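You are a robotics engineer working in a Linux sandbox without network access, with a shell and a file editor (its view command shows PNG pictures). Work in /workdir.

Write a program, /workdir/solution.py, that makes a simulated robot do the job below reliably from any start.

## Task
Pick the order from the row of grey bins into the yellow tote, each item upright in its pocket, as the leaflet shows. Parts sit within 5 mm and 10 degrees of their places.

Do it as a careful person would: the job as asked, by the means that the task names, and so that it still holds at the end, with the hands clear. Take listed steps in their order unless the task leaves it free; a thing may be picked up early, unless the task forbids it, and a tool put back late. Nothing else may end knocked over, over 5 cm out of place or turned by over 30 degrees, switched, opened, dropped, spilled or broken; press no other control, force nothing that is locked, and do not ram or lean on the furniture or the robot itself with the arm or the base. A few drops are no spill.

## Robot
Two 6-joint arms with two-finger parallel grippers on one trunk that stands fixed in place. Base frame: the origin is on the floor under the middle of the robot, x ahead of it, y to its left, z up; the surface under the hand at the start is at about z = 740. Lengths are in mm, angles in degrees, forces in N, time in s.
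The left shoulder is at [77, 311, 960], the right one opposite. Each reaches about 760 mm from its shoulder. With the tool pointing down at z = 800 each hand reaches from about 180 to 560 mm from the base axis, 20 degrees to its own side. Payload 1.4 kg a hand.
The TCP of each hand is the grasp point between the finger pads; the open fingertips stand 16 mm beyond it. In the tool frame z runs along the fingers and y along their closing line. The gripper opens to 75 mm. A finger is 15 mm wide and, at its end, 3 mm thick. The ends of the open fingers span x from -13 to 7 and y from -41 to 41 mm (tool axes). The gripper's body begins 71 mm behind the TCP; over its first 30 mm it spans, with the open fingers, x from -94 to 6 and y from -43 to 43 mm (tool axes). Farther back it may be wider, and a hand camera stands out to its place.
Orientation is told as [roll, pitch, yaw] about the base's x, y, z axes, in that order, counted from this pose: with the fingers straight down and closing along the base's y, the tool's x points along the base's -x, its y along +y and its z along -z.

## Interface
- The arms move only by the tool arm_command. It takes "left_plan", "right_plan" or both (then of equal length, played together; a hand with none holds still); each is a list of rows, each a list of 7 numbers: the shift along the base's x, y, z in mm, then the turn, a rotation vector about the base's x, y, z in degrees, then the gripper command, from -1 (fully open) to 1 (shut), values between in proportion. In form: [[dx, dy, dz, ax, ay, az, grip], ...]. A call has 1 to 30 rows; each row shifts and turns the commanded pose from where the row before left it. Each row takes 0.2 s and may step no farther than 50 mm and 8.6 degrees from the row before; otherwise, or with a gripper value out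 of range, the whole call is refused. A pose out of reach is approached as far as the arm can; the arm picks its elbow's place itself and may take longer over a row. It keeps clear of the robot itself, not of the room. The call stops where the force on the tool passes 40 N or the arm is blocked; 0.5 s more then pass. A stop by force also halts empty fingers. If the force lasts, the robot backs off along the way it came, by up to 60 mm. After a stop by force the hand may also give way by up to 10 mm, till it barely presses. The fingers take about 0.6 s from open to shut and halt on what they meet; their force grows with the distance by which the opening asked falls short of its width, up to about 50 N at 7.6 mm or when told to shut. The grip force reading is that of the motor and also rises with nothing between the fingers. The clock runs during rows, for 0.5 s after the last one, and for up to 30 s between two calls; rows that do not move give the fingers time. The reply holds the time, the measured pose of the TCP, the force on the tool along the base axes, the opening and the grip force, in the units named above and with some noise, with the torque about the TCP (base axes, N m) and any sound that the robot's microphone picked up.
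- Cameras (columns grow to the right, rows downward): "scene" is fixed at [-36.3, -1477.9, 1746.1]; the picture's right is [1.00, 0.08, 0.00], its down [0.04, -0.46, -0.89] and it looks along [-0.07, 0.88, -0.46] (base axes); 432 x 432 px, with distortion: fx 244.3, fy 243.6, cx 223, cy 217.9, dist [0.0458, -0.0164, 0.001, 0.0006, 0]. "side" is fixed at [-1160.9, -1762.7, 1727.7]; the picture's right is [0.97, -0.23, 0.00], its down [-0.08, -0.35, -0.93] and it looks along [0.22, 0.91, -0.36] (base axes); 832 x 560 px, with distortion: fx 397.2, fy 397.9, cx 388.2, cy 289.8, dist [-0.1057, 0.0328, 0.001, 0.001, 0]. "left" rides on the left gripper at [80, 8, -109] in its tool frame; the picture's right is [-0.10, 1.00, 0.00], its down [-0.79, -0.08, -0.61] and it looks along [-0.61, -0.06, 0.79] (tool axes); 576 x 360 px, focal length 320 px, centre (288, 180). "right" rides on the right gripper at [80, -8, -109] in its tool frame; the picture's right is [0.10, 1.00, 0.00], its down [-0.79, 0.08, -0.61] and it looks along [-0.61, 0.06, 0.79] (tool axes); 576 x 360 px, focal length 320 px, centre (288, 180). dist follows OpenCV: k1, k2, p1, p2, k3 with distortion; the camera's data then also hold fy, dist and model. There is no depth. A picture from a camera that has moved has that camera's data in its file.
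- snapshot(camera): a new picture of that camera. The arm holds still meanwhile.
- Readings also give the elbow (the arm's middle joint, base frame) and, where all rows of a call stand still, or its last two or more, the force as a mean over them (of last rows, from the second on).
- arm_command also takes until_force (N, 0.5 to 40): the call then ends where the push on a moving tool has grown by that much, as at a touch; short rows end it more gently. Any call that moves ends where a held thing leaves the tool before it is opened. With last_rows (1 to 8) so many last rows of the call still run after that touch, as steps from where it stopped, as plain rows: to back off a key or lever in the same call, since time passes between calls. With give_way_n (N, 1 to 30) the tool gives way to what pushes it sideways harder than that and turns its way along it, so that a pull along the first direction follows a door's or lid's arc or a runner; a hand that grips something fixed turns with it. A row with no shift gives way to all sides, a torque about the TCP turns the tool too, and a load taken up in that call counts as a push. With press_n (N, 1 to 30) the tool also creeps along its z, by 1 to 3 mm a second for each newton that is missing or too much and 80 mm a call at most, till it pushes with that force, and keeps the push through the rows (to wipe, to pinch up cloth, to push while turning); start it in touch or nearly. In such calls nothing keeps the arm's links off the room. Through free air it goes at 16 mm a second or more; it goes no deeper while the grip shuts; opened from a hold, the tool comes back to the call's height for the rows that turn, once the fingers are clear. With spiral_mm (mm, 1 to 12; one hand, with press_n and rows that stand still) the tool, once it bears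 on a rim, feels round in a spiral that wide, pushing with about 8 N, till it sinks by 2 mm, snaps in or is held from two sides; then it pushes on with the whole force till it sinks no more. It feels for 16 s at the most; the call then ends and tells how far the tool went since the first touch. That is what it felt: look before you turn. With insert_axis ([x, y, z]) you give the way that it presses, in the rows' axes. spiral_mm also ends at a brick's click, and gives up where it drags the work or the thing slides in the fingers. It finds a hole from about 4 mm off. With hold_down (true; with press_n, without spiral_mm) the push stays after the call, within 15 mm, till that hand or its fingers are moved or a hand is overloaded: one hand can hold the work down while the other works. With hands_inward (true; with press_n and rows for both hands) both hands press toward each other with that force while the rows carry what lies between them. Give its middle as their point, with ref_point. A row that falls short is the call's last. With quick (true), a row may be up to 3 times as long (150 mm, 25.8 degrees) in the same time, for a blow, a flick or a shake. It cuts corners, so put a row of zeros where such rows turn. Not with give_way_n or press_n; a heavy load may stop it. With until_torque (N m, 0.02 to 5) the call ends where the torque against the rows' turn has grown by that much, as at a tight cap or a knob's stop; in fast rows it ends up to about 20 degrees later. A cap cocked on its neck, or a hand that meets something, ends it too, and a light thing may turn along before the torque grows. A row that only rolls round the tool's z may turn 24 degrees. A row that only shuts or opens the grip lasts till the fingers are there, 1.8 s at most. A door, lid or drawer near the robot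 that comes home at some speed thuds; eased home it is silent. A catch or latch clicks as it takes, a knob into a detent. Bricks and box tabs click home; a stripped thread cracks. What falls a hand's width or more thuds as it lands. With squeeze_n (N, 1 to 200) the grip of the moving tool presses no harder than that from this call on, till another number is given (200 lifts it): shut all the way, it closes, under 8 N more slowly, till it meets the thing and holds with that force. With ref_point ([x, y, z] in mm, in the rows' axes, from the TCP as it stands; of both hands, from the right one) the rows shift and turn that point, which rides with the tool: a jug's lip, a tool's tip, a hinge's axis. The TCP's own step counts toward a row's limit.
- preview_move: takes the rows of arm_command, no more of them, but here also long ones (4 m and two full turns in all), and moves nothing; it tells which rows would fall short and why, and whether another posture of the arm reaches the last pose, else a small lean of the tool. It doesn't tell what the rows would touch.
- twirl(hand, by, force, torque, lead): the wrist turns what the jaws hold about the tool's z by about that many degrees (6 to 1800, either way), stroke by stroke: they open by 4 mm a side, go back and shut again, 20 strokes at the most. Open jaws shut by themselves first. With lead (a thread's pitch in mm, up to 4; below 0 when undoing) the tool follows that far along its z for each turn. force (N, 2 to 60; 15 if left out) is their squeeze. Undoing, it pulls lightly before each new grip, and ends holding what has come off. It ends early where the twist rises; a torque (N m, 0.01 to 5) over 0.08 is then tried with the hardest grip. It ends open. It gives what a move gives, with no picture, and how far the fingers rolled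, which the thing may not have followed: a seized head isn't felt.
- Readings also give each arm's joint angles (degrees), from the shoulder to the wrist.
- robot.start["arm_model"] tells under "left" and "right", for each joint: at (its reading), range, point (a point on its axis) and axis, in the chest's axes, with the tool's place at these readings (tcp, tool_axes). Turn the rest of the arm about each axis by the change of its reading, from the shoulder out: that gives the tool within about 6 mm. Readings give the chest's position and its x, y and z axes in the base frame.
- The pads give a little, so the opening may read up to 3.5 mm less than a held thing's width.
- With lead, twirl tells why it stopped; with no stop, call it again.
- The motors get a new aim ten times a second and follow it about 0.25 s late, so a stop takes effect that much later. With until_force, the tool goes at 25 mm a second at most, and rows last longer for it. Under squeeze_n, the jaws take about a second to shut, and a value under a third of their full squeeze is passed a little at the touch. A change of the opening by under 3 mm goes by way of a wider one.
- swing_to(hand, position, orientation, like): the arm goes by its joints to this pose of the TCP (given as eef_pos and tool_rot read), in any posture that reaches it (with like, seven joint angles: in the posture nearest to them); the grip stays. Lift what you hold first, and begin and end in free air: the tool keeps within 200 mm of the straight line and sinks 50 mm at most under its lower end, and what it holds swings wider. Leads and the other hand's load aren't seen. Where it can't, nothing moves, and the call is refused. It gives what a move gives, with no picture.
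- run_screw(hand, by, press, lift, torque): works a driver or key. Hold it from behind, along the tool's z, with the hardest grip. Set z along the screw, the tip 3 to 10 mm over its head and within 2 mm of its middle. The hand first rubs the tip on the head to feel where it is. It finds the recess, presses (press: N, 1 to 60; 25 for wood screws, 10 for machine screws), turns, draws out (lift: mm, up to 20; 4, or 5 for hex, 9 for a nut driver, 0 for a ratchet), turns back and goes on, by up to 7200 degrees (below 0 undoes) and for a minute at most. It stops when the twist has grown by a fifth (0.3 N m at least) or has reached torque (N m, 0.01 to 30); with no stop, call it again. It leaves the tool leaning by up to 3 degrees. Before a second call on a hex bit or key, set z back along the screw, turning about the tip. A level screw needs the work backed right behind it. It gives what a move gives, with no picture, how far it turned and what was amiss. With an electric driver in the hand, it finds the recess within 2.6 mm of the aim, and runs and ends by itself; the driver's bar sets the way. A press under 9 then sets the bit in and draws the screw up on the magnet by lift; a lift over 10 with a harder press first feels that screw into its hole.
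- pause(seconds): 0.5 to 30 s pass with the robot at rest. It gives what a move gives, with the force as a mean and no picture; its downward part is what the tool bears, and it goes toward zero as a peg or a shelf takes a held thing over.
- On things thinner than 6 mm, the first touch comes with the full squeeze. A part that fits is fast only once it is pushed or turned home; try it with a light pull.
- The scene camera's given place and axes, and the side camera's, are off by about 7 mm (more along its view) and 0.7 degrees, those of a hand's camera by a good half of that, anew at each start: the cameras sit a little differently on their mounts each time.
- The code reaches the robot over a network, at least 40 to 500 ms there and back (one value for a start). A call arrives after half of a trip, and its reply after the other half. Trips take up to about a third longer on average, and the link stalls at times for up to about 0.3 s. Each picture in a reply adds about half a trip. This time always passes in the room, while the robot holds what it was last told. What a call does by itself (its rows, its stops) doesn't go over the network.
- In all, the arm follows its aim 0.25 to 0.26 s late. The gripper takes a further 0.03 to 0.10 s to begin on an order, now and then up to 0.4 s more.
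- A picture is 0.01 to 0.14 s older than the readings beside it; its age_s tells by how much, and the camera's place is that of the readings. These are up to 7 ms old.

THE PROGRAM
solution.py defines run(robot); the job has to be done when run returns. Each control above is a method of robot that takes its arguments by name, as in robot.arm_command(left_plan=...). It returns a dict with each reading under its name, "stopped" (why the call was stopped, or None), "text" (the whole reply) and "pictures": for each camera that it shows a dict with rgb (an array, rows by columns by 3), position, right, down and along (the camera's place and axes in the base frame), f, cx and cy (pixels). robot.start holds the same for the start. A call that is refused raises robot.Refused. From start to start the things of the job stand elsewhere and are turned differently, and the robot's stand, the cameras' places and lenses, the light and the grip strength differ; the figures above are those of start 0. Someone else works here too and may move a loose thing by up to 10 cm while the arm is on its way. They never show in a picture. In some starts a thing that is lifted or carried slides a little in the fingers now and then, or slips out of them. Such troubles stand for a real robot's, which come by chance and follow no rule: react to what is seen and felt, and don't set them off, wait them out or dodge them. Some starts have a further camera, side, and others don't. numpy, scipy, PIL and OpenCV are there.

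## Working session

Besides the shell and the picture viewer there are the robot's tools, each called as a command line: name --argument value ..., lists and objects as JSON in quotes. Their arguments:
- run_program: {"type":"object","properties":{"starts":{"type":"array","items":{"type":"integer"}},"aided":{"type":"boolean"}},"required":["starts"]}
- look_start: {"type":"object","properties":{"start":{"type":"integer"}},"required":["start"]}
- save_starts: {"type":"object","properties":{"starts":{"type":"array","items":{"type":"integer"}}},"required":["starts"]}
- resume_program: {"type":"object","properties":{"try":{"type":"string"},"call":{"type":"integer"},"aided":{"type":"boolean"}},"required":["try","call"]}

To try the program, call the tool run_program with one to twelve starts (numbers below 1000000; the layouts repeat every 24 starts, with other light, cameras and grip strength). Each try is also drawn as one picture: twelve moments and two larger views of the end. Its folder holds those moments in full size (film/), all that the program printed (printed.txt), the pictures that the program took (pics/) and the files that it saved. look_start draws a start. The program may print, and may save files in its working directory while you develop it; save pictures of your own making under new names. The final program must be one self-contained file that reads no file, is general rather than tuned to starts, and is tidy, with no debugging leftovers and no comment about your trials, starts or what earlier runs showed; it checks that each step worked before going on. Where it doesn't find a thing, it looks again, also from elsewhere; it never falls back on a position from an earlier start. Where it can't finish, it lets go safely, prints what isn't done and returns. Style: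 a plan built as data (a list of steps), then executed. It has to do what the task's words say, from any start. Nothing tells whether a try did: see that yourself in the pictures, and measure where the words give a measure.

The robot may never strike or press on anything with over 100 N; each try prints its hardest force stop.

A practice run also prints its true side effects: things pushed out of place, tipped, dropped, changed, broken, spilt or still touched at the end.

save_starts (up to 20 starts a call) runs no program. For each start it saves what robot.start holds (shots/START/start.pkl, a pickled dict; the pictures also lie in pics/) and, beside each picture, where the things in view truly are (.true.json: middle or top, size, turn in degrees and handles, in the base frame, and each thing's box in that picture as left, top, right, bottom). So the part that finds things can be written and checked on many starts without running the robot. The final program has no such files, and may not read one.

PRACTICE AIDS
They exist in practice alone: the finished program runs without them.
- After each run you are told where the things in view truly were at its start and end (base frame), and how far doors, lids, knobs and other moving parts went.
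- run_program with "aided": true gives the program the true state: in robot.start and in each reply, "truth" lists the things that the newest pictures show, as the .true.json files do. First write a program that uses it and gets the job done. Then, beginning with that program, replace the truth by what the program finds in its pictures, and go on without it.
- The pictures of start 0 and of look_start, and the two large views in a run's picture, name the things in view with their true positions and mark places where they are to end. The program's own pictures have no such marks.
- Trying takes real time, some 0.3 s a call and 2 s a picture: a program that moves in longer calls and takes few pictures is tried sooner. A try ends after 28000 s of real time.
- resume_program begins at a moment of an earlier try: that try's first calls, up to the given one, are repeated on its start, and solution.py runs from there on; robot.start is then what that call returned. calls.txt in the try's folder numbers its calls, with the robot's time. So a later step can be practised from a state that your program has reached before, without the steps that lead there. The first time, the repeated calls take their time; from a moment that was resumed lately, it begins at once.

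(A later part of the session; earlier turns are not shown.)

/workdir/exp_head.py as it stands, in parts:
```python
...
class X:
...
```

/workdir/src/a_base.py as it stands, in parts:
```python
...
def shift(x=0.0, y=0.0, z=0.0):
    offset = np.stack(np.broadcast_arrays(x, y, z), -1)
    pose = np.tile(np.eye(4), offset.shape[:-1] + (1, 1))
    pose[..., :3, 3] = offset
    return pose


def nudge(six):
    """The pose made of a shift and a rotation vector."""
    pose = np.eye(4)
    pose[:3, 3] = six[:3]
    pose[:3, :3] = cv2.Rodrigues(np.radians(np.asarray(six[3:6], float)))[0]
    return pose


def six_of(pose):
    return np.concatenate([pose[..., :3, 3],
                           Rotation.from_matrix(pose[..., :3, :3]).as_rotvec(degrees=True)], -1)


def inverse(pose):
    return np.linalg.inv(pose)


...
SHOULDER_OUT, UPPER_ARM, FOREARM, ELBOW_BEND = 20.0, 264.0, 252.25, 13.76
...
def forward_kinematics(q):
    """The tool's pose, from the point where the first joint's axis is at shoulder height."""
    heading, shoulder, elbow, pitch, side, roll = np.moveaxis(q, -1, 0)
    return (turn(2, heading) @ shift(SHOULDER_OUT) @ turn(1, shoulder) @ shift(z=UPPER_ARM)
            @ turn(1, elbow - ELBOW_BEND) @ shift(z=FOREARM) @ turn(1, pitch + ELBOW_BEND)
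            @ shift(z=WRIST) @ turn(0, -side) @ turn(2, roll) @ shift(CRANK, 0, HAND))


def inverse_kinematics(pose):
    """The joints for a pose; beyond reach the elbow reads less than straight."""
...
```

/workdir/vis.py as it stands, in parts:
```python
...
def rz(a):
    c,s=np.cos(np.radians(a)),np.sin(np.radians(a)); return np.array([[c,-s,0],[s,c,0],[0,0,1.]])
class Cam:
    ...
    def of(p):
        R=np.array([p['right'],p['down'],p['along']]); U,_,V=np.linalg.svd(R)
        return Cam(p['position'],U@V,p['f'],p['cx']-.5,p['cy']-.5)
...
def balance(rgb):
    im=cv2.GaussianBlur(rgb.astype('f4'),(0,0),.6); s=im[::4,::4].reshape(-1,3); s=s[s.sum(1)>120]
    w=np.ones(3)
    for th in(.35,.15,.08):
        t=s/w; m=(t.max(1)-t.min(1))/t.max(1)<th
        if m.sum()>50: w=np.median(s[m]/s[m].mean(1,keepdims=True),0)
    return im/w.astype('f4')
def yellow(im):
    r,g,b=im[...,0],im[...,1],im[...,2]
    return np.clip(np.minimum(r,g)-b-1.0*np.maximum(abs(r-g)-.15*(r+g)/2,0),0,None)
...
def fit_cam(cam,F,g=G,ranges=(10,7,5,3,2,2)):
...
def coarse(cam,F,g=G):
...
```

```bash
cd /workdir && cat t4.py && cat exp4.py && cat t2.py | head -60 && python3 - <<'E'
import pickle
T=pickle.load(open('tmp/truth.pkl','rb'))
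for t in T[6]: print(t)
L=pickle.load(open('runs/008_start6/log.pkl','rb'))
print(len(L)); 
for l in L[:3]: print({k:(v if k not in('pictures','truth') else '...') for k,v in l.items()})
E
```

```text
from vis import *
from kin import *
import pickle
from scipy.optimize import least_squares
np.set_printoptions(linewidth=200,suppress=True,precision=2)
D=pickle.load(open('tmp/fits.pkl','rb'))
def chain(m,q):
    M=np.eye(3); t=np.zeros(3); A=[];Pt=[]
    for i in range(7):
        a=np.array(m['axis'][i],float)
        if not a.any(): continue
        a/=np.linalg.norm(a); c=np.array(m['point'][i]); A.append(M@a); Pt.append(M@c+t+[0,0,960])
        Mi=rotv(a*np.radians(q[i]-m['at'][i])); t=M@(c-Mi@c)+t; M=M@Mi
    return np.array(A),np.array(Pt),M@m['tcp']+t+[0,0,960],M@np.array(m['tool_axes']).T
if __name__=='__main__':
  for run in ['005_start0','005_start4','005_start18']:
    st=pickle.load(open(f'shots/{run[9:]}/start.pkl','rb'))
    for h in('right','left'):
        S=[d for d in D if d['run']==run and d['l']['hand']==h and len(d['info']['r'])>230 and np.median(abs(d['info']['r']))<.25]
        print(run,h,len(S))
        for d in S:
            l=d['l']; A,Pt,p,R=chain(st['arm_model'][h],l[h+'_joint angles']); rd=d['rd']
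            Rm=Rot.from_euler('xyz',l[h+'_tool_rot'],degrees=True).as_matrix()@DOWN; pm=np.array(l[h+'_eef_pos'])
            C=d['Rt']@d['cam'].C+d['c']; E=d['Rt']@d['cam'].R.T@rd.R
            tcp=C+E@(pm-rd.C)
            if run!='005_start18': print('  q',np.array(l[h+'_joint angles'])[[0,1,3,4,5,6]].round(0),'dC',(C-rd.C).round(1),'dtcp',(tcp-pm).round(1),'rot(tool)',(Rm.T@Rot.from_matrix(E).as_rotvec(degrees=True)).round(1),'F',np.round(l[h+'_wrist_force']), 'fk',np.linalg.norm(p-pm).round(1))
        print('  mount',Rm.T@(rd.C-pm))
def run(robot):
    x=X(robot); f=open('out.txt','w')
    x.go('left',[260,450,1000],tool_R(0,0))
    h='right'
    x.go(h,[400,-200,1000],tool_R(0,20))
    for lean,hd in[(0,0),(30,0),(45,0),(60,0),(30,40),(45,40),(20,90)]:
      for y in(-450,-250,-100,0):
        o=[]
        for xx in(380,340,300,260,220,180):
            p=np.array([xx,y,812.]); R=tool_R(hd,lean); p0,R0=x.cmd[h]
            w=Rot.from_matrix(R@R0.T).as_rotvec(degrees=True)
            rows=[[*(p+[0,0,110]-p0),*w,-1],[0,0,-110,0,0,0,-1]]
            t=robot.preview_move(right_plan=[[float(a) for a in r] for r in rows])['text']
            print(lean,hd,y,xx,t.replace('\n',' | '),file=f)
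from vis import *
import pickle,sys
out=[]
for run in ['005_start0','005_start4','005_start18']:
    L=pickle.load(open(f'runs/{run}/log.pkl','rb'))
    T=[t for l in L for t in l['truth'] if t['name']=='order tote'][0]; Rt=rz(T['yaw']); c=np.array([*T['centre'][:2],740])
    for i,l in enumerate(L):
        if l['kind']!='snap': continue
        l={**L[i-1],**l}; pic=l['pictures'][l['hand']]; rd=Cam.of(pic)
        cam=Cam(Rt.T@(rd.C-c),rd.R@Rt); F=yellow(balance(pic['rgb']))
        cam,info=fit_cam(coarse(cam,F),F)
        out.append(dict(run=run,l=l,cam=cam,info=info,Rt=Rt,c=c,rd=rd))
        print(run,l['hand'][0],len(info['r']),np.round(np.median(abs(info['r'])),2),np.round(Rt@cam.C+c-rd.C,1),np.round(Rot.from_matrix(Rt@cam.R.T@rd.R).as_rotvec(degrees=True),1)) if 0 else None
pickle.dump(out,open('tmp/fits.pkl','wb'))
{'name': 'order tote', 'centre': [661.0, -34.0, 762.0], 'size': [359.0, 186.0, 44.0], 'yaw': -91.0, 'tilt': 0, 'foot_top_z': [740.0, 784.0]}
{'name': 'mint tin', 'centre': [675.0, -346.0, 783.0], 'size': [44.0, 44.0, 86.0], 'yaw': 50.0, 'tilt': 0, 'foot_top_z': [740.0, 826.0]}
{'name': 'mint tin', 'centre': [554.0, -287.0, 783.0], 'size': [44.0, 44.0, 86.0], 'yaw': 66.0, 'tilt': 0, 'foot_top_z': [740.0, 826.0]}
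{'name': 'vitamin jar', 'centre': [460.0, 283.0, 787.0], 'size': [44.0, 44.0, 86.0], 'yaw': -93.0, 'tilt': 0, 'foot_top_z': [744.0, 830.0]}
{'name': 'crayon box', 'centre': [407.0, -576.0, 786.0], 'size': [52.0, 28.0, 92.0], 'yaw': -18.0, 'tilt': 0, 'foot_top_z': [740.0, 832.0]}
{'name': 'crayon box', 'centre': [449.0, -370.0, 790.0], 'size': [52.0, 28.0, 92.0], 'yaw': -70.0, 'tilt': 0, 'foot_top_z': [744.0, 836.0]}
{'name': 'vitamin jar', 'centre': [331.0, 230.0, 783.0], 'size': [44.0, 44.0, 86.0], 'yaw': 68.0, 'tilt': 0, 'foot_top_z': [740.0, 826.0]}
{'name': 'vitamin jar', 'centre': [564.0, 364.0, 783.0], 'size': [44.0, 44.0, 86.0], 'yaw': 157.0, 'tilt': 0, 'foot_top_z': [740.0, 826.0]}
{'name': 'mint tin', 'centre': [463.0, -231.0, 787.0], 'size': [44.0, 44.0, 86.0], 'yaw': -151.0, 'tilt': 0, 'foot_top_z': [744.0, 830.0]}
{'name': 'fairy light box', 'centre': [425.0, 113.0, 789.0], 'size': [44.0, 44.0, 90.0], 'yaw': -175.0, 'tilt': 0, 'foot_top_z': [744.0, 834.0]}
{'name': 'fairy light box', 'centre': [660.0, 208.0, 785.0], 'size': [44.0, 44.0, 90.0], 'yaw': 130.0, 'tilt': 0, 'foot_top_z': [740.0, 830.0]}
{'name': 'zinc jar', 'centre': [394.0, 331.0, 787.0], 'size': [44.0, 44.0, 86.0], 'yaw': -70.0, 'tilt': 0, 'foot_top_z': [744.0, 830.0]}
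{'name': 'first pick bin', 'centre': [428.0, 290.0, 772.0], 'size': [194.0, 144.0, 65.0], 'yaw': -90.0, 'tilt': 0, 'foot_top_z': [740.0, 805.0]}
{'name': 'chalk box', 'centre': [451.0, -439.0, 786.0], 'size': [50.0, 26.0, 84.0], 'yaw': -89.0, 'tilt': 0, 'foot_top_z': [744.0, 828.0]}
{'name': 'fourth pick bin', 'centre': [421.0, -393.0, 772.0], 'size': [194.0, 144.0, 65.0], 'yaw': -93.0, 'tilt': 0, 'foot_top_z': [740.0, 805.0]}
{'name': 'liquorice tin', 'centre': [385.0, -210.0, 787.0], 'size': [44.0, 44.0, 86.0], 'yaw': -144.0, 'tilt': 0, 'foot_top_z': [744.0, 830.0]}
{'name': 'second pick bin', 'centre': [437.0, 53.0, 772.0], 'size': [194.0, 144.0, 65.0], 'yaw': -94.0, 'tilt': 0, 'foot_top_z': [740.0, 805.0]}
{'name': 'bulb box', 'centre': [467.0, 8.0, 783.0], 'size': [42.0, 42.0, 78.0], 'yaw': -92.0, 'tilt': 0, 'foot_top_z': [744.0, 822.0]}
{'name': 'third pick bin', 'centre': [426.0, -170.0, 772.0], 'size': [194.0, 144.0, 65.0], 'yaw': -97.0, 'tilt': 0, 'foot_top_z': [740.0, 805.0]}
{'name': 'order leaflet', 'centre': [873.0, -122.0, 873.0], 'size': [420.0, 193.0, 265.0], 'yaw': -89.0, 'tilt': 0, 'foot_top_z': [740.0, 1005.0]}
40
{'kind': 'go', 'hand': 'left', 'stopped': None, 'clock': 1.6, 'left_eef_pos': [272.4, 449.7, 999.9], 'left_tool_rot': [0.1, 0.1, 34.8], 'left_wrist_force': [-2.2, -2.7, -2.9], 'left_moment': [0.04, 0.0, -0.07], 'left_width': 0.0, 'left_finger_force': 40.6, 'left_joint angles': [-35.1, 7.1, 0.0, 92.6, 80.4, 90.1, -0.3], 'left_elbow': [102.9, 330.0, 1222.1], 'right_eef_pos': [226.1, -496.3, 1004.4], 'right_tool_rot': [-0.6, 0.0, -0.3], 'right_wrist_force': [-0.9, 0.5, -0.5], 'right_moment': [-0.03, -0.02, 0.0], 'right_width': 75.0, 'right_finger_force': 0.0, 'right_joint angles': [-42.8, 3.2, 0.0, 95.7, 80.7, 90.4, -42.5], 'right_elbow': [86.0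, -323.9, 1223.8], "left joints allow a turn about the tool's z of": [120.0, -120.0], 'chest position': [0.1, 0.2, 960.1], 'chest axes': [[1.0, 0.0, 0.0], [0.0, 1.0, 0.0], [0.0, 0.0, 1.0]], 'truth': '...', 'pictures': '...'}
{'kind': 'go', 'hand': 'right', 'stopped': None, 'clock': 3.2, 'left_eef_pos': [272.5, 449.9, 1000.0], 'left_tool_rot': [0.2, 0.0, 34.8], 'left_wrist_force': [-2.2, -1.6, -1.0], 'left_moment': [0.02, 0.01, -0.04], 'left_width': 0.0, 'left_finger_force': 39.9, 'left_joint angles': [-35.1, 7.1, 0.0, 92.6, 80.4, 90.2, -0.3], 'left_elbow': [102.9, 330.0, 1222.1], 'right_eef_pos': [272.1, -449.2, 999.5], 'right_tool_rot': [-0.1, 0.1, -34.5], 'right_wrist_force': [-3.0, 1.7, -0.7], 'right_moment': [0.04, 0.02, 0.03], 'right_width': 0.0, 'right_finger_force': 34.7, 'right_joint angles': [-35.0, 7.1, 0.0, 92.6, 80.5, 90.1, -0.5], 'right_elbow': [103.0, -330.1, 1222.0], "right joints allow a turn about the tool's z of": [120.0, -120.0], 'chest position': [0.1, 0.2, 960.1], 'chest axes': [[1.0, 0.0, 0.0], [0.0, 1.0, 0.0], [0.0, 0.0, 1.0]], 'truth': '...', 'pictures': '...'}
{'kind': 'go', 'hand': 'left', 'stopped': None, 'clock': 4.4, 'left_eef_pos': [272.5, 449.9, 1000.0], 'left_tool_rot': [0.2, 0.0, 34.8], 'left_wrist_force': [-2.9, -1.8, -0.5], 'left_mean force': [-1.69, -1.59, -1.43], 'left_moment': [0.05, -0.01, -0.02], 'left_width': 0.0, 'left_finger_force': 40.6, 'left_joint angles': [-35.1, 7.1, 0.0, 92.6, 80.4, 90.2, -0.3], 'left_elbow': [102.9, 330.0, 1222.1], 'right_eef_pos': [272.2, -449.3, 999.6], 'right_tool_rot': [-0.1, 0.1, -34.5], 'right_wrist_force': [-2.4, 0.8, -2.0], 'right_mean force': [-2.22, 1.32, -1.48], 'right_moment': [0.03, 0.01, -0.01], 'right_width': 0.0, 'right_finger_force': 34.5, 'right_joint angles': [-35.0, 7.1, 0.0, 92.6, 80.5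, 90.1, -0.5], 'right_elbow': [103.0, -330.1, 1222.0], "left joints allow a turn about the tool's z of": [120.0, -120.0], 'chest position': [0.1, 0.2, 960.1], 'chest axes': [[1.0, 0.0, 0.0], [0.0, 1.0, 0.0], [0.0, 0.0, 1.0]], 'truth': '...', 'pictures': '...'}
```

View /workdir/start0/pics/000_scene.png

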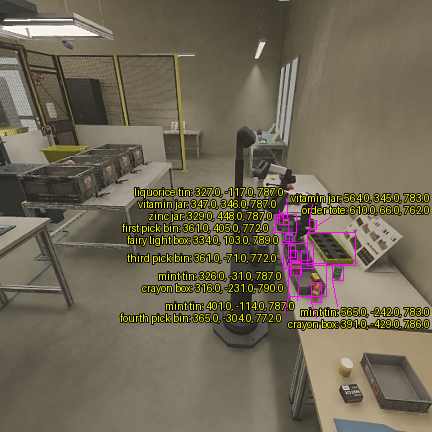

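```bash
cd /workdir && cat exp3.py && python3 - <<'E'
import pickle,cv2,numpy as np
L=pickle.load(open('runs/008_start6/log.pkl','rb'))
ims=[l['pictures'][l['hand']]['rgb'][::-1,::-1] for l in L if l['kind']=='snap']
print(len(ims),[l['hand'][0] for l in L if l['kind']=='snap'])
print([ (k,v) for k,v in [l for l in L if l['kind']=='snap'][0]['pictures']['left'].items() if k!='rgb'] if 'left' in [l for l in L if l['kind']=='snap'][0]['pictures'] else '')
sel=[0,1,2,3,5,6,7,8,9]
rows=[np.hstack([ims[i] for i in sel[k:k+3]]) for k in(0,3,6)]
cv2.imwrite('tmp/m.png',np.vstack(rows)[...,::-1])
E
```

```text
def run(robot):
    x=X(robot)
    T=[t for t in x.truth if t['name']=='order tote'][0]; c=np.array(T['centre'])
    def polar(h,inward,r,z,lean,dh=0):
        s=1 if h=='left' else -1; a=-s*inward
        return np.array([60+r*np.cos(np.radians(a)),300*s+r*np.sin(np.radians(a)),z]),tool_R(a-s*dh,lean)
    for h in('left','right'): x.go(h,*polar(h,-35,260,1000,0),1,still=0)
    for h,s in(('left',1),('right',-1)):
        for inw in(-35,-10,15,40,60):
            x.go(h,*polar(h,inw,260,1000,0),1); x.snap(h)
        d=c[:2]-[60,300*s]; inw=-s*np.degrees(np.arctan2(d[1],d[0])); D=np.linalg.norm(d)
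        for back,z,lean,dh,g in[(130,930,12,-20,1),(90,900,30,10,1),(130,890,45,-20,-1),(200,905,58,0,1)]:
            r=D-back
            while True:
                p,R=polar(h,inw,r,z,lean,dh); q=ik(h,p,R)
                if q is not None and abs(q[0][4])<82 and q[0][3]>30: break
                r-=5
            x.go(h,p,R,g); x.snap(h)
        x.go(h,*polar(h,-20,260,1000,0),1,still=0)
    for l in x.log:
        l.pop('cmd')
    x.save()
18 ['l', 'l', 'l', 'l', 'l', 'l', 'l', 'l', 'l', 'r', 'r', 'r', 'r', 'r', 'r', 'r', 'r', 'r']
[('position', array([ 202.3,  410.6, 1108.9])), ('right', array([-0.4875,  0.8731,  0.0013])), ('down', array([0.6914, 0.3852, 0.6112])), ('along', array([ 0.5332,  0.2988, -0.7915])), ('f', 320.5), ('cx', 288.0), ('cy', 180.0), ('age_s', 0.047)]
```

View /workdir/tmp/m.png

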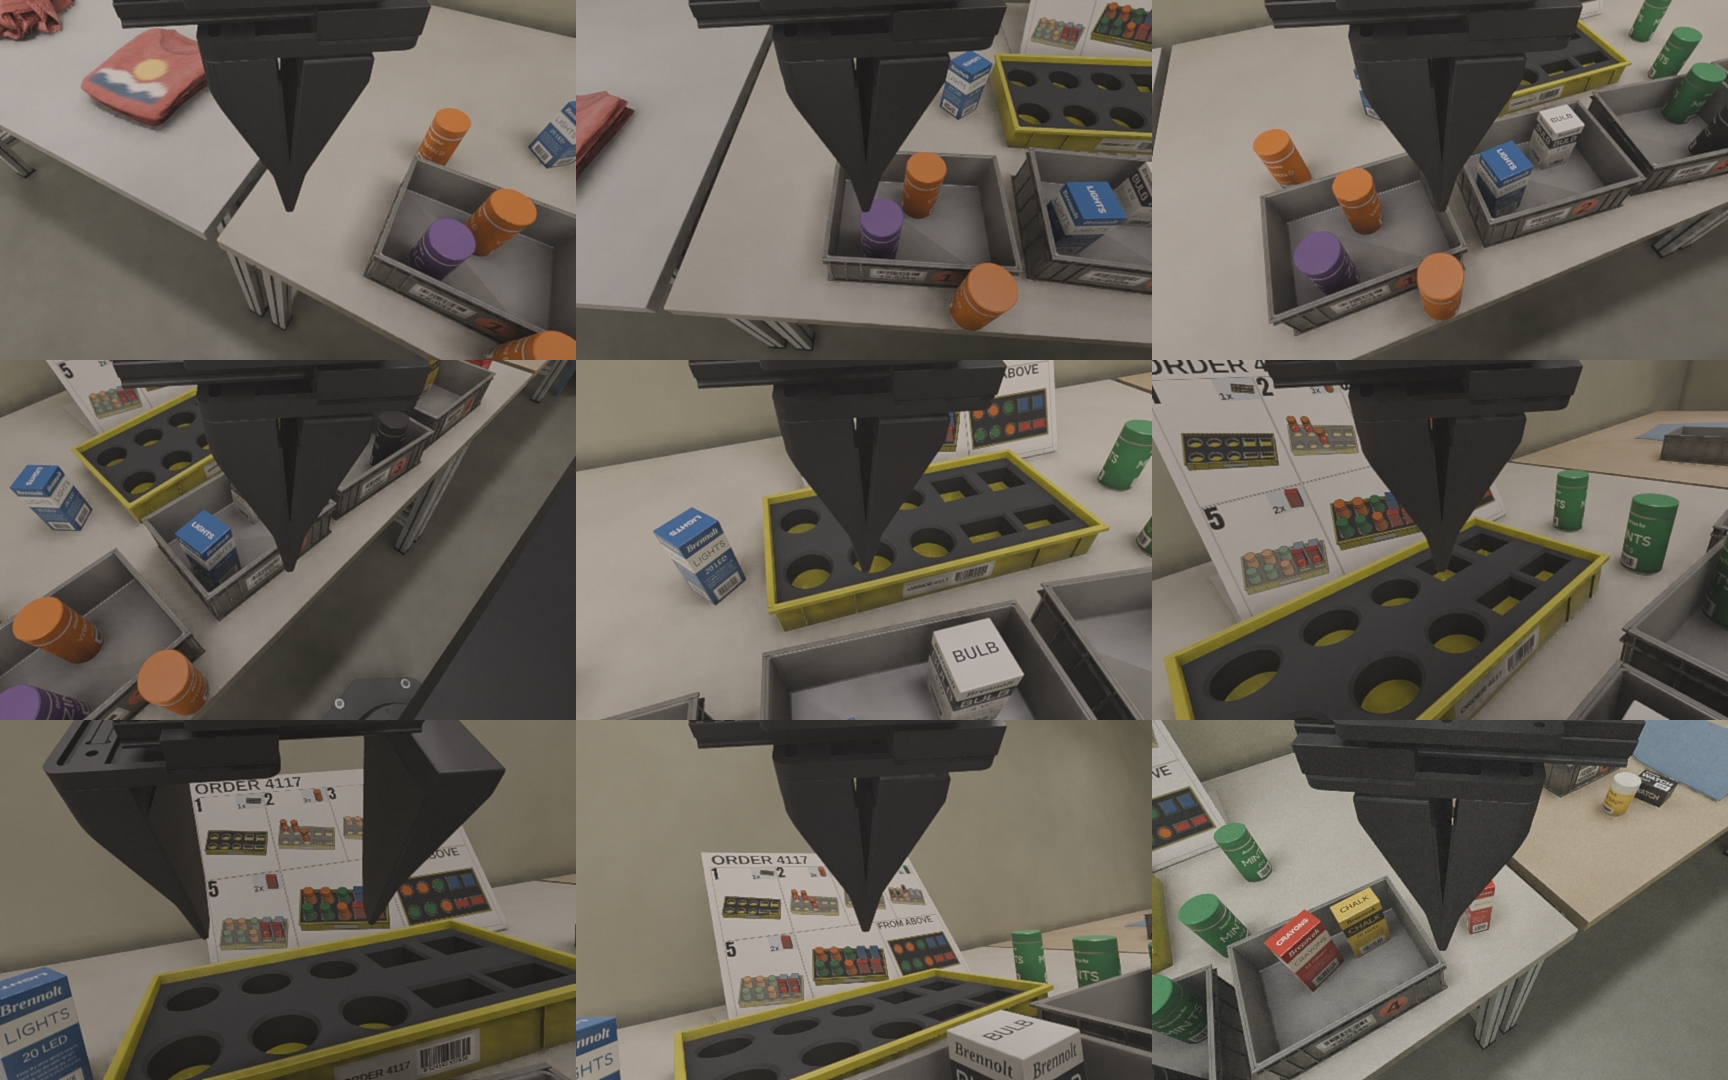

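```bash
cd /workdir && python3 - <<'E'
import pickle,numpy as np
from scipy.spatial.transform import Rotation as Rot
np.set_printoptions(precision=2,suppress=True,linewidth=200)
for s in range(0,24,3):
    st=pickle.load(open(f'shots/{s}/start.pkl','rb'))
    for h in('left','right'):
        p=st['pictures'][h]; R=Rot.from_euler('xyz',st[h+'_tool_rot'],degrees=True).as_matrix()@np.diag([-1,1,-1])
        print(s,h,[k for k in p if k not in('rgb','position','right','down','along','f','cx','cy')],p['rgb'].shape,p['f'],p['cx'],p['cy'],R.T@(p['position']-np.array(st[h+'_eef_pos'])),R.T@p['along'],st[h+'_eef_pos'],st['chest position'])
T=pickle.load(open('tmp/truth.pkl','rb'))
for s in T:
    bins=[t for t in T[s] if 'bin' in t['name']]
    print(s,len(T[s]),[(t['name'][:4],t['foot_top_z'][0]) for t in T[s] if t['name'].split()[0] in('zinc','bulb','chalk','liquorice')],sum(t['foot_top_z'][0]<741 and t['size'][0]<60 for t in T[s]))
E
cat > t10.py <<'E'
# fit tote-relative camera poses for all saved views
from vis import *
import pickle,sys
out=[]
for run in ['005_start0','005_start4','005_start18']+[f'008_start{s}' for s in(1,2,3,6,8,10,13,17)]:
    L=pickle.load(open(f'runs/{run}/log.pkl','rb'))
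    T=[t for l in L for t in l['truth'] if t['name']=='order tote'][0]; Rt=rz(T['yaw']); c=np.array([*T['centre'][:2],740])
    for i,l in enumerate(L):
        if l['kind']!='snap': continue
        l={**L[i-1],**l}; pic=l['pictures'][l['hand']]; rd=Cam.of(pic)
        cam=Cam(Rt.T@(rd.C-c),rd.R@Rt); F=yellow(balance(pic['rgb']))
        try: cam,info=fit_cam(coarse(cam,F),F)
        except Exception as e: continue
        l={k:v for k,v in l.items() if k not in('pictures','truth')}
        out.append(dict(run=run,l=l,cam=cam,info=info,Rt=Rt,c=c,rd=rd))
pickle.dump(out,open('tmp/fits2.pkl','wb'))
print(len(out))
E
time python3 t10.py
```

```text
0 left ['age_s'] (360, 576, 3) 320.5 288.0 180.0 [  79.85    7.45 -108.95] [-0.61 -0.06  0.79] [260.3, 462.1, 964.8] [0.1, 0.1, 959.9]
0 right ['age_s'] (360, 576, 3) 320.5 288.0 180.0 [  79.24   -8.42 -109.17] [-0.61  0.06  0.79] [312.6, -118.3, 967.5] [0.1, 0.1, 959.9]
3 left ['age_s'] (360, 576, 3) 320.5 288.0 180.0 [  79.64    7.86 -109.17] [-0.61 -0.06  0.79] [318.9, 233.7, 966.9] [-0.1, 0.1, 960.0]
3 right ['age_s'] (360, 576, 3) 320.5 288.0 180.0 [  80.63   -6.73 -109.12] [-0.61  0.06  0.79] [272.3, -17.8, 967.7] [-0.1, 0.1, 960.0]
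6 left ['age_s'] (360, 576, 3) 320.5 288.0 180.0 [  79.95    8.14 -109.23] [-0.61 -0.06  0.79] [286.4, 420.3, 964.8] [0.1, 0.2, 960.1]
6 right ['age_s'] (360, 576, 3) 320.5 288.0 180.0 [  81.97   -7.77 -108.52] [-0.61  0.06  0.79] [226.1, -496.3, 1004.4] [0.1, 0.2, 960.1]
9 left ['age_s'] (360, 576, 3) 320.5 288.0 180.0 [  79.57    7.73 -109.25] [-0.61 -0.06  0.79] [310.1, 243.8, 1010.8] [-0.1, 0.1, 960.0]
9 right ['age_s'] (360, 576, 3) 320.5 288.0 180.0 [  80.23   -6.88 -108.88] [-0.61  0.06  0.79] [269.7, -44.4, 967.5] [-0.1, 0.1, 960.0]
12 left ['age_s'] (360, 576, 3) 320.5 288.0 180.0 [  79.75    7.78 -109.37] [-0.61 -0.06  0.79] [265.3, 456.7, 965.8] [-0.0, 0.1, 960.0]
12 right ['age_s'] (360, 576, 3) 320.5 288.0 180.0 [  79.32   -6.81 -109.26] [-0.61  0.06  0.79] [368.4, -199.1, 968.3] [-0.0, 0.1, 960.0]
15 left ['age_s'] (360, 576, 3) 320.5 288.0 180.0 [  80.46    8.06 -108.98] [-0.61 -0.06  0.79] [281.5, 436.2, 967.2] [0.0, 0.1, 960.1]
15 right ['age_s'] (360, 576, 3) 320.5 288.0 180.0 [  80.36   -8.91 -108.99] [-0.61  0.06  0.79] [345.0, -191.8, 968.4] [0.0, 0.1, 960.1]
18 left ['age_s'] (360, 576, 3) 320.5 288.0 180.0 [  79.87    7.54 -109.21] [-0.61 -0.06  0.79] [286.2, 422.2, 965.2] [0.1, -0.2, 960.1]
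18 right ['age_s'] (360, 576, 3) 320.5 288.0 180.0 [  79.95   -6.87 -109.24] [-0.61  0.06  0.79] [364.9, -206.3, 967.3] [0.1, -0.2, 960.1]
21 left ['age_s'] (360, 576, 3) 320.5 288.0 180.0 [  80.15    8.   -109.38] [-0.61 -0.06  0.79] [243.6, 480.2, 967.5] [-0.0, -0.1, 959.9]
21 right ['age_s'] (360, 576, 3) 320.5 288.0 180.0 [  79.18   -8.89 -109.23] [-0.61  0.06  0.79] [320.6, -95.8, 968.3] [-0.0, -0.1, 959.9]
0 19 [('liqu', 744.0), ('zinc', 744.0), ('bulb', 744.0), ('chal', 744.0)] 4
1 20 [('zinc', 744.0), ('chal', 744.0), ('bulb', 744.0), ('liqu', 744.0)] 3
2 20 [('zinc', 744.0), ('chal', 744.0), ('liqu', 744.0), ('bulb', 744.0)] 4
3 21 [('liqu', 744.0), ('bulb', 744.0), ('chal', 744.0), ('zinc', 744.0)] 5
4 19 [('zinc', 744.0), ('liqu', 744.0), ('bulb', 744.0), ('chal', 744.0)] 5
5 16 [('liqu', 744.0), ('zinc', 744.0)] 4
6 20 [('zinc', 744.0), ('chal', 744.0), ('liqu', 744.0), ('bulb', 744.0)] 6
7 16 [('liqu', 744.0), ('zinc', 744.0)] 5
8 19 [('liqu', 744.0), ('zinc', 744.0), ('chal', 744.0), ('bulb', 744.0)] 2
9 16 [('liqu', 744.0), ('bulb', 744.0)] 3
10 19 [('liqu', 744.0), ('zinc', 744.0), ('chal', 744.0), ('bulb', 744.0)] 5
11 16 [('zinc', 744.0), ('chal', 744.0), ('liqu', 744.0)] 5
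12 16 [('liqu', 744.0), ('zinc', 744.0), ('bulb', 744.0)] 3
13 19 [('zinc', 744.0), ('liqu', 744.0), ('chal', 744.0), ('bulb', 744.0)] 3
14 16 [('bulb', 744.0), ('chal', 744.0)] 4
15 16 [('liqu', 744.0), ('zinc', 744.0)] 6
16 16 [('liqu', 744.0), ('bulb', 744.0)] 4
17 20 [('zinc', 744.0), ('chal', 744.0), ('liqu', 744.0), ('bulb', 744.0)] 5
18 19 [('zinc', 744.0), ('liqu', 744.0), ('bulb', 744.0), ('chal', 744.0)] 4
19 16 [('bulb', 744.0), ('chal', 744.0)] 4
20 16 [('liqu', 744.0), ('zinc', 744.0)] 4
21 16 [('liqu', 744.0), ('zinc', 744.0), ('bulb', 744.0)] 3
22 16 [('zinc', 744.0), ('chal', 744.0), ('liqu', 744.0)] 5
23 16 [('liqu', 744.0), ('bulb', 744.0)] 4
228
real	0m35.646s
user	0m35.576s
sys	0m0.220s
```

```bash
cd /workdir && python3 - <<'E'
import pickle,numpy as np
from collections import Counter
from scipy.spatial.transform import Rotation as Rot
np.set_printoptions(precision=2,suppress=True,linewidth=200)
T=pickle.load(open('tmp/truth.pkl','rb'))
for s in(3,0,8,10): print(s,Counter(t['name'] for t in T[s]))
print([ (t['name'],t['centre']) for t in T[3]])
D=pickle.load(open('tmp/fits2.pkl','rb'))
for run in('008_start6','008_start3','005_start0'):
  for h in('left','right'):
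    M=[]
    for d in D:
        l=d['l']
        if d['run']==run and l['hand']==h:
            R=Rot.from_euler('xyz',l[h+'_tool_rot'],degrees=True).as_matrix()@np.diag([-1,1,-1])
            M.append(np.r_[R.T@(d['rd'].C-np.array(l[h+'_eef_pos'])),Rot.from_matrix(R.T@d['rd'].R.T).as_rotvec(degrees=True)])
    M=np.array(M); print(run,h,M.mean(0),M.std(0))
E
```

```text
3 Counter({'mint tin': 3, 'vitamin jar': 3, 'crayon box': 2, 'fairy light box': 2, 'order tote': 1, 'liquorice tin': 1, 'bulb box': 1, 'second pick bin': 1, 'third pick bin': 1, 'fourth pick bin': 1, 'chalk box': 1, 'zinc jar': 1, 'first pick bin': 1, 'order leaflet': 1, 'balm': 1})
0 Counter({'mint tin': 3, 'vitamin jar': 3, 'crayon box': 2, 'fairy light box': 2, 'order tote': 1, 'liquorice tin': 1, 'zinc jar': 1, 'third pick bin': 1, 'first pick bin': 1, 'fourth pick bin': 1, 'bulb box': 1, 'second pick bin': 1, 'chalk box': 1})
8 Counter({'mint tin': 3, 'vitamin jar': 3, 'crayon box': 2, 'fairy light box': 2, 'order tote': 1, 'liquorice tin': 1, 'third pick bin': 1, 'zinc jar': 1, 'fourth pick bin': 1, 'chalk box': 1, 'first pick bin': 1, 'second pick bin': 1, 'bulb box': 1})
10 Counter({'mint tin': 3, 'vitamin jar': 3, 'crayon box': 2, 'fairy light box': 2, 'order tote': 1, 'liquorice tin': 1, 'zinc jar': 1, 'third pick bin': 1, 'first pick bin': 1, 'fourth pick bin': 1, 'chalk box': 1, 'second pick bin': 1, 'bulb box': 1})
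[('order tote', [576.0, 164.0, 762.0]), ('mint tin', [340.0, 97.0, 787.0]), ('mint tin', [509.0, -101.0, 783.0]), ('vitamin jar', [601.0, 409.0, 783.0]), ('crayon box', [346.0, -180.0, 790.0]), ('vitamin jar', [414.0, 475.0, 787.0]), ('vitamin jar', [584.0, 514.0, 783.0]), ('mint tin', [422.0, 73.0, 787.0]), ('fairy light box', [398.0, 314.0, 789.0]), ('fairy light box', [340.0, 209.0, 789.0]), ('liquorice tin', [350.0, -12.0, 787.0]), ('bulb box', [408.0, 214.0, 783.0]), ('second pick bin', [373.0, 256.0, 772.0]), ('third pick bin', [381.0, 36.0, 772.0]), ('fourth pick bin', [384.0, -192.0, 772.0]), ('chalk box', [414.0, -238.0, 786.0]), ('zinc jar', [348.0, 534.0, 787.0]), ('first pick bin', [375.0, 488.0, 772.0]), ('crayon box', [412.0, -361.0, 786.0]), ('order leaflet', [841.0, 150.0, 873.0]), ('balm', [400.0, -725.0, 771.0])]
008_start6 left [  80.25    8.21 -109.21  -28.45  -31.45   91.73] [0.16 0.16 0.24 0.07 0.03 0.02]
008_start6 right [  81.99   -7.5  -108.77  -30.52  -27.78   81.05] [0.32 0.49 0.33 0.06 0.05 0.03]
008_start3 left [  79.94    8.08 -109.16  -28.5   -31.39   91.75] [0.25 0.2  0.12 0.04 0.03 0.05]
008_start3 right [  80.09   -6.73 -109.3   -30.6   -27.77   81.04] [0.54 0.25 0.23 0.06 0.04 0.04]
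005_start0 left [  80.15    7.61 -109.24  -28.43  -31.37   91.77] [0.22 0.16 0.13 0.03 0.04 0.03]
005_start0 right [  79.98   -8.69 -109.23  -30.52  -27.73   81.1 ] [0.47 0.16 0.18 0.04 0.08 0.03]
```

```bash
cd /workdir && cat > t11.py <<'E'
import sys; sys.path.insert(0,'src')
from a_base import *
import pickle
from vis import Cam
np.set_printoptions(linewidth=220,suppress=True,precision=2)
D=pickle.load(open('tmp/fits2.pkl','rb'))
def P(R,C):
    M=np.eye(4); M[:3,:3]=R; M[:3,3]=C; return M
runs=sorted({d['run'] for d in D}); S={}
for run in runs:
  for h,s in(('left',1),('right',-1)):
    ds=[d for d in D if d['run']==run and d['l']['hand']==h]
    M=[inverse(P(Rotation.from_euler('xyz',d['l'][h+'_tool_rot'],degrees=True).as_matrix()@np.diag([-1,1,-1]),d['l'][h+'_eef_pos']))@P(d['rd'].R.T,d['rd'].C) for d in ds]
    mount=nudge(np.mean([six_of(m) for m in M],0))
    ds=[d for d in ds if len(d['info']['r'])>150 and np.median(abs(d['info']['r']))<.25]
    base=shift(60,300*s,960)
    q=np.array([inverse_kinematics(inverse(base)@P(d['rd'].R.T,d['rd'].C)@inverse(mount)) for d in ds])
    obs=np.array([P(d['Rt'],d['c'])@P(d['cam'].R.T,d['cam'].C) for d in ds])
    H=np.array([d['info']['H'] for d in ds]); Rt=ds[0]['Rt']
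    S[run,h]=dict(q=q,obs=obs,mount=mount,base=base,H=H,Rt=Rt,n=[len(d['info']['r']) for d in ds],c=ds[0]['c'])
pickle.dump(S,open('tmp/cal.pkl','wb'))
for k,v in S.items(): print(k,v['n'])
E
python3 t11.py
cat > t12.py <<'E'
import sys; sys.path.insert(0,'src')
from a_base import *
import pickle
np.set_printoptions(linewidth=220,suppress=True,precision=2)
S=pickle.load(open('tmp/cal.pkl','rb'))
def torque(q):
    a=np.radians(q); s=a[...,1]; e=s+a[...,2]-np.radians(ELBOW_BEND); p=s+a[...,2]+a[...,3]; sd=a[...,4]; r=a[...,5]
    # hand: lever along z (hz) and along x (hx)
    hz,hx=.065*9.81*.7+0,.01*9.81*.7
    tp=np.sin(p)*(.074*9.81*1.3+hz*np.cos(sd))
    te=tp+np.sin(e)*.252*9.81*2.05; ts=te+np.sin(s)*.264*9.81*3.25
    tsd=hz*np.cos(p)*np.sin(sd)
    z=0*s
    return np.stack([z,ts,te,tp,-tsd,np.sin(p)*np.sin(r)*.1],-1)
def model(v,x):
    q=v['q']; dq=x[:6]+x[6:12]*torque(q)+x[24:30]*(q-np.array([0,30,70,30,0,0]))/100
    return v['base']@nudge(x[12:18])@forward_kinematics(q+dq)@v['mount']@nudge(x[18:24])
def err(v,x):
    M=model(v,x); o=v['obs']; Rt=v['Rt']
    dC=(M[:,:3,3]-o[:,:3,3]); dR=Rotation.from_matrix(M[:,:3,:3]@np.swapaxes(o[:,:3,:3],1,2)).as_rotvec()
    return dC,dR
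def fit(v,mu,sig,use):
    L=[]
    for H in v['H']:
        Cov=np.linalg.inv(H)*.5**2+np.diag([.3**2]*3+[np.radians(.08)**2]*3); L.append(np.linalg.cholesky(np.linalg.inv(Cov)).T)
    L=np.array(L); free=sig>0
    def full(y):
        x=mu.copy(); x[free]+=y*sig[free]; return x
    def res(y):
        dC,dR=err(v,full(y)); e=np.c_[dC@v['Rt'],dR@v['Rt']]
        return np.r_[np.einsum('nij,nj->ni',L,e)[use].ravel(),y]
    r=least_squares(res,np.zeros(free.sum()),method='lm'); return full(r.x),2*r.cost
def tcp_err(v,x):
    M=model(v,x); o=v['obs']; p=np.array([0,-20,160,1.])
    return (M@p-o@p)[:,:3],np.degrees(err(v,x)[1])
def sg(dq=3,fl=(0,.3,.3,2,2,0),b=(5,5,5,0,0,0),m=(3,3,3,.4,.4,.4),gain=(0,)*6): return np.r_[[dq]*6,fl,b,m,gain].astype(float)
if __name__=='__main__':
  mu=np.zeros(30)
  for name,sig in dict(noflex=sg(fl=(0,)*6),flex=sg(),tilt=sg(b=(5,5,5,.5,.5,0)),gain=sg(gain=(1,)*6),nobase=sg(b=(1,1,1,0,0,0))).items():
    E=[];X=[];C=[]
    for k,v in S.items():
        n=len(v['q']); x,c=fit(v,mu,sig,np.arange(n)); X.append(x); C.append(c)
        for f in range(3):
            use=np.arange(n)%3!=f; x,_=fit(v,mu,sig,use); a,b=tcp_err(v,x); E.append(np.c_[a,b][~use])
    E=np.vstack(E); X=np.array(X)
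    print(name,'cv rms',E.std(0),'p95',np.percentile(abs(E),95,0),'cost',np.mean(C)); print('   mean',X.mean(0)[sig>0]); print('   std ',X.std(0)[sig>0])
E
time python3 t12.py
```

```text
('005_start0', 'left') [392, 360, 261, 443, 431, 485, 378, 421, 346, 298, 237, 439, 271, 384]
('005_start0', 'right') [309, 253, 192, 390, 366, 354, 403, 422, 355, 277, 199, 417, 236, 306]
('005_start18', 'left') [440, 376, 263, 431, 400, 479, 355, 365, 305, 254, 181, 355, 190, 435]
('005_start18', 'right') [370, 370, 312, 474, 453, 391, 512, 436, 359, 285, 192, 418, 223, 377]
('005_start4', 'left') [345, 359, 279, 469, 450, 490, 401, 430, 292, 244, 190, 429, 230, 347]
('005_start4', 'right') [383, 376, 300, 459, 434, 388, 505, 408, 335, 277, 206, 401, 228, 389]
('008_start1', 'left') [311, 204, 286, 502, 346, 269, 184]
('008_start1', 'right') [191, 261, 301, 262, 206]
('008_start10', 'left') [303, 203, 313, 260, 510, 300, 249, 176]
('008_start10', 'right') [215, 190, 215, 324, 506, 318, 260, 207]
('008_start13', 'left') [169, 286, 321, 502, 299, 291]
('008_start13', 'right') [305, 243, 236, 233, 508, 305, 284, 200]
('008_start17', 'left') [212, 164, 335, 343, 287, 229]
('008_start17', 'right') [218, 277, 392, 354, 257, 200]
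('008_start2', 'left') [215, 217, 180, 258, 455, 314, 252, 193]
('008_start2', 'right') [304, 349, 236, 495, 342, 268, 206]
('008_start3', 'left') [368, 296, 366, 510, 353, 203, 164]
('008_start3', 'right') [310, 300, 383, 304, 263, 199]
('008_start6', 'left') [229, 229, 254, 402, 369, 296, 234]
('008_start6', 'right') [285, 253, 186, 454, 344, 268, 231]
('008_start8', 'left') [266, 267, 367, 347, 283, 230]
('008_start8', 'right') [196, 240, 158, 334, 362, 276, 243]
noflex cv rms [2.43 8.42 2.44 0.35 0.3  0.24] p95 [6.3  7.58 5.43 0.75 0.57 0.49] cost 669.1358201355721
   mean [ 0.01  0.63 -0.46  0.83 -0.11 -0.25 -0.02  0.51 -1.66  0.54  0.18 -1.29 -0.14  0.04 -0.01]
   std  [ 0.74  0.51  1.47  2.37  1.51  3.06 11.24  4.58  8.19  2.76  5.2   3.76  0.37  0.26  0.27]
flex cv rms [2.47 8.63 2.68 0.43 0.24 0.25] p95 [5.62 7.85 6.16 0.96 0.5  0.53] cost 610.1792085020205
   mean [ 0.01 -0.15 -0.54  0.91 -0.09 -0.25  0.03  0.02  0.48 -0.11  0.73  0.47 -3.71  0.57  0.11 -0.43 -0.03  0.01 -0.02]
   std  [ 0.72  1.1   2.01  2.18  1.54  3.06  0.04  0.24  0.16  1.06 11.26  4.59  5.08  2.5   4.45  3.61  0.27  0.2   0.18]
tilt cv rms [2.78 8.48 2.9  0.49 0.25 0.27] p95 [7.07 7.19 6.95 0.98 0.52 0.69] cost 550.9220004854417
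   mean [-0.01  0.33 -0.93  0.98 -0.14 -0.28  0.04  0.07  0.5   0.12  0.74  0.73 -6.01  0.07 -0.67  0.62  1.1  -0.81  0.12  0.02 -0.02]
   std  [ 0.73  1.04  2.06  2.2   1.44  3.12  0.04  0.26  0.15  1.05 11.47  4.75  4.74  0.26  0.38  2.17  4.56  3.56  0.19  0.22  0.18]
gain cv rms [2.69 9.25 2.7  0.41 0.25 0.74] p95 [5.95 8.63 6.1  0.87 0.52 0.71] cost 580.2389036459348
   mean [ 0.   -0.35 -0.5   0.82 -0.1  -0.25  0.06 -0.01  0.86 -0.28  0.91  0.46 -3.77  0.52  0.17 -0.21 -0.14  0.02 -0.01  0.22  0.21  0.46  0.7  -0.    0.32]
   std  [ 0.79  1.39  1.19  2.41  1.55  3.07  0.09  0.17  0.96  0.53 10.83  4.58  2.86  2.45  3.2   3.46  0.38  0.21  0.19  0.5   0.69  0.67  1.08  0.23  0.91]
nobase cv rms [2.62 7.92 2.73 0.42 0.28 0.3 ] p95 [6.38 7.47 6.69 0.95 0.6  0.75] cost 709.9644274648873
   mean [ 0.01  0.15 -0.69  0.57 -0.07 -0.24  0.02  0.08  0.45 -0.21  0.09  0.16 -0.73  0.63 -0.74  0.05 -0.03  0.   -0.03]
   std  [0.61 1.43 2.13 2.31 1.57 3.02 0.05 0.26 0.14 1.12 7.58 2.44 1.16 2.77 3.   3.67 0.29 0.26 0.27]
real	0m11.763s
user	0m11.886s
sys	0m0.028s
```

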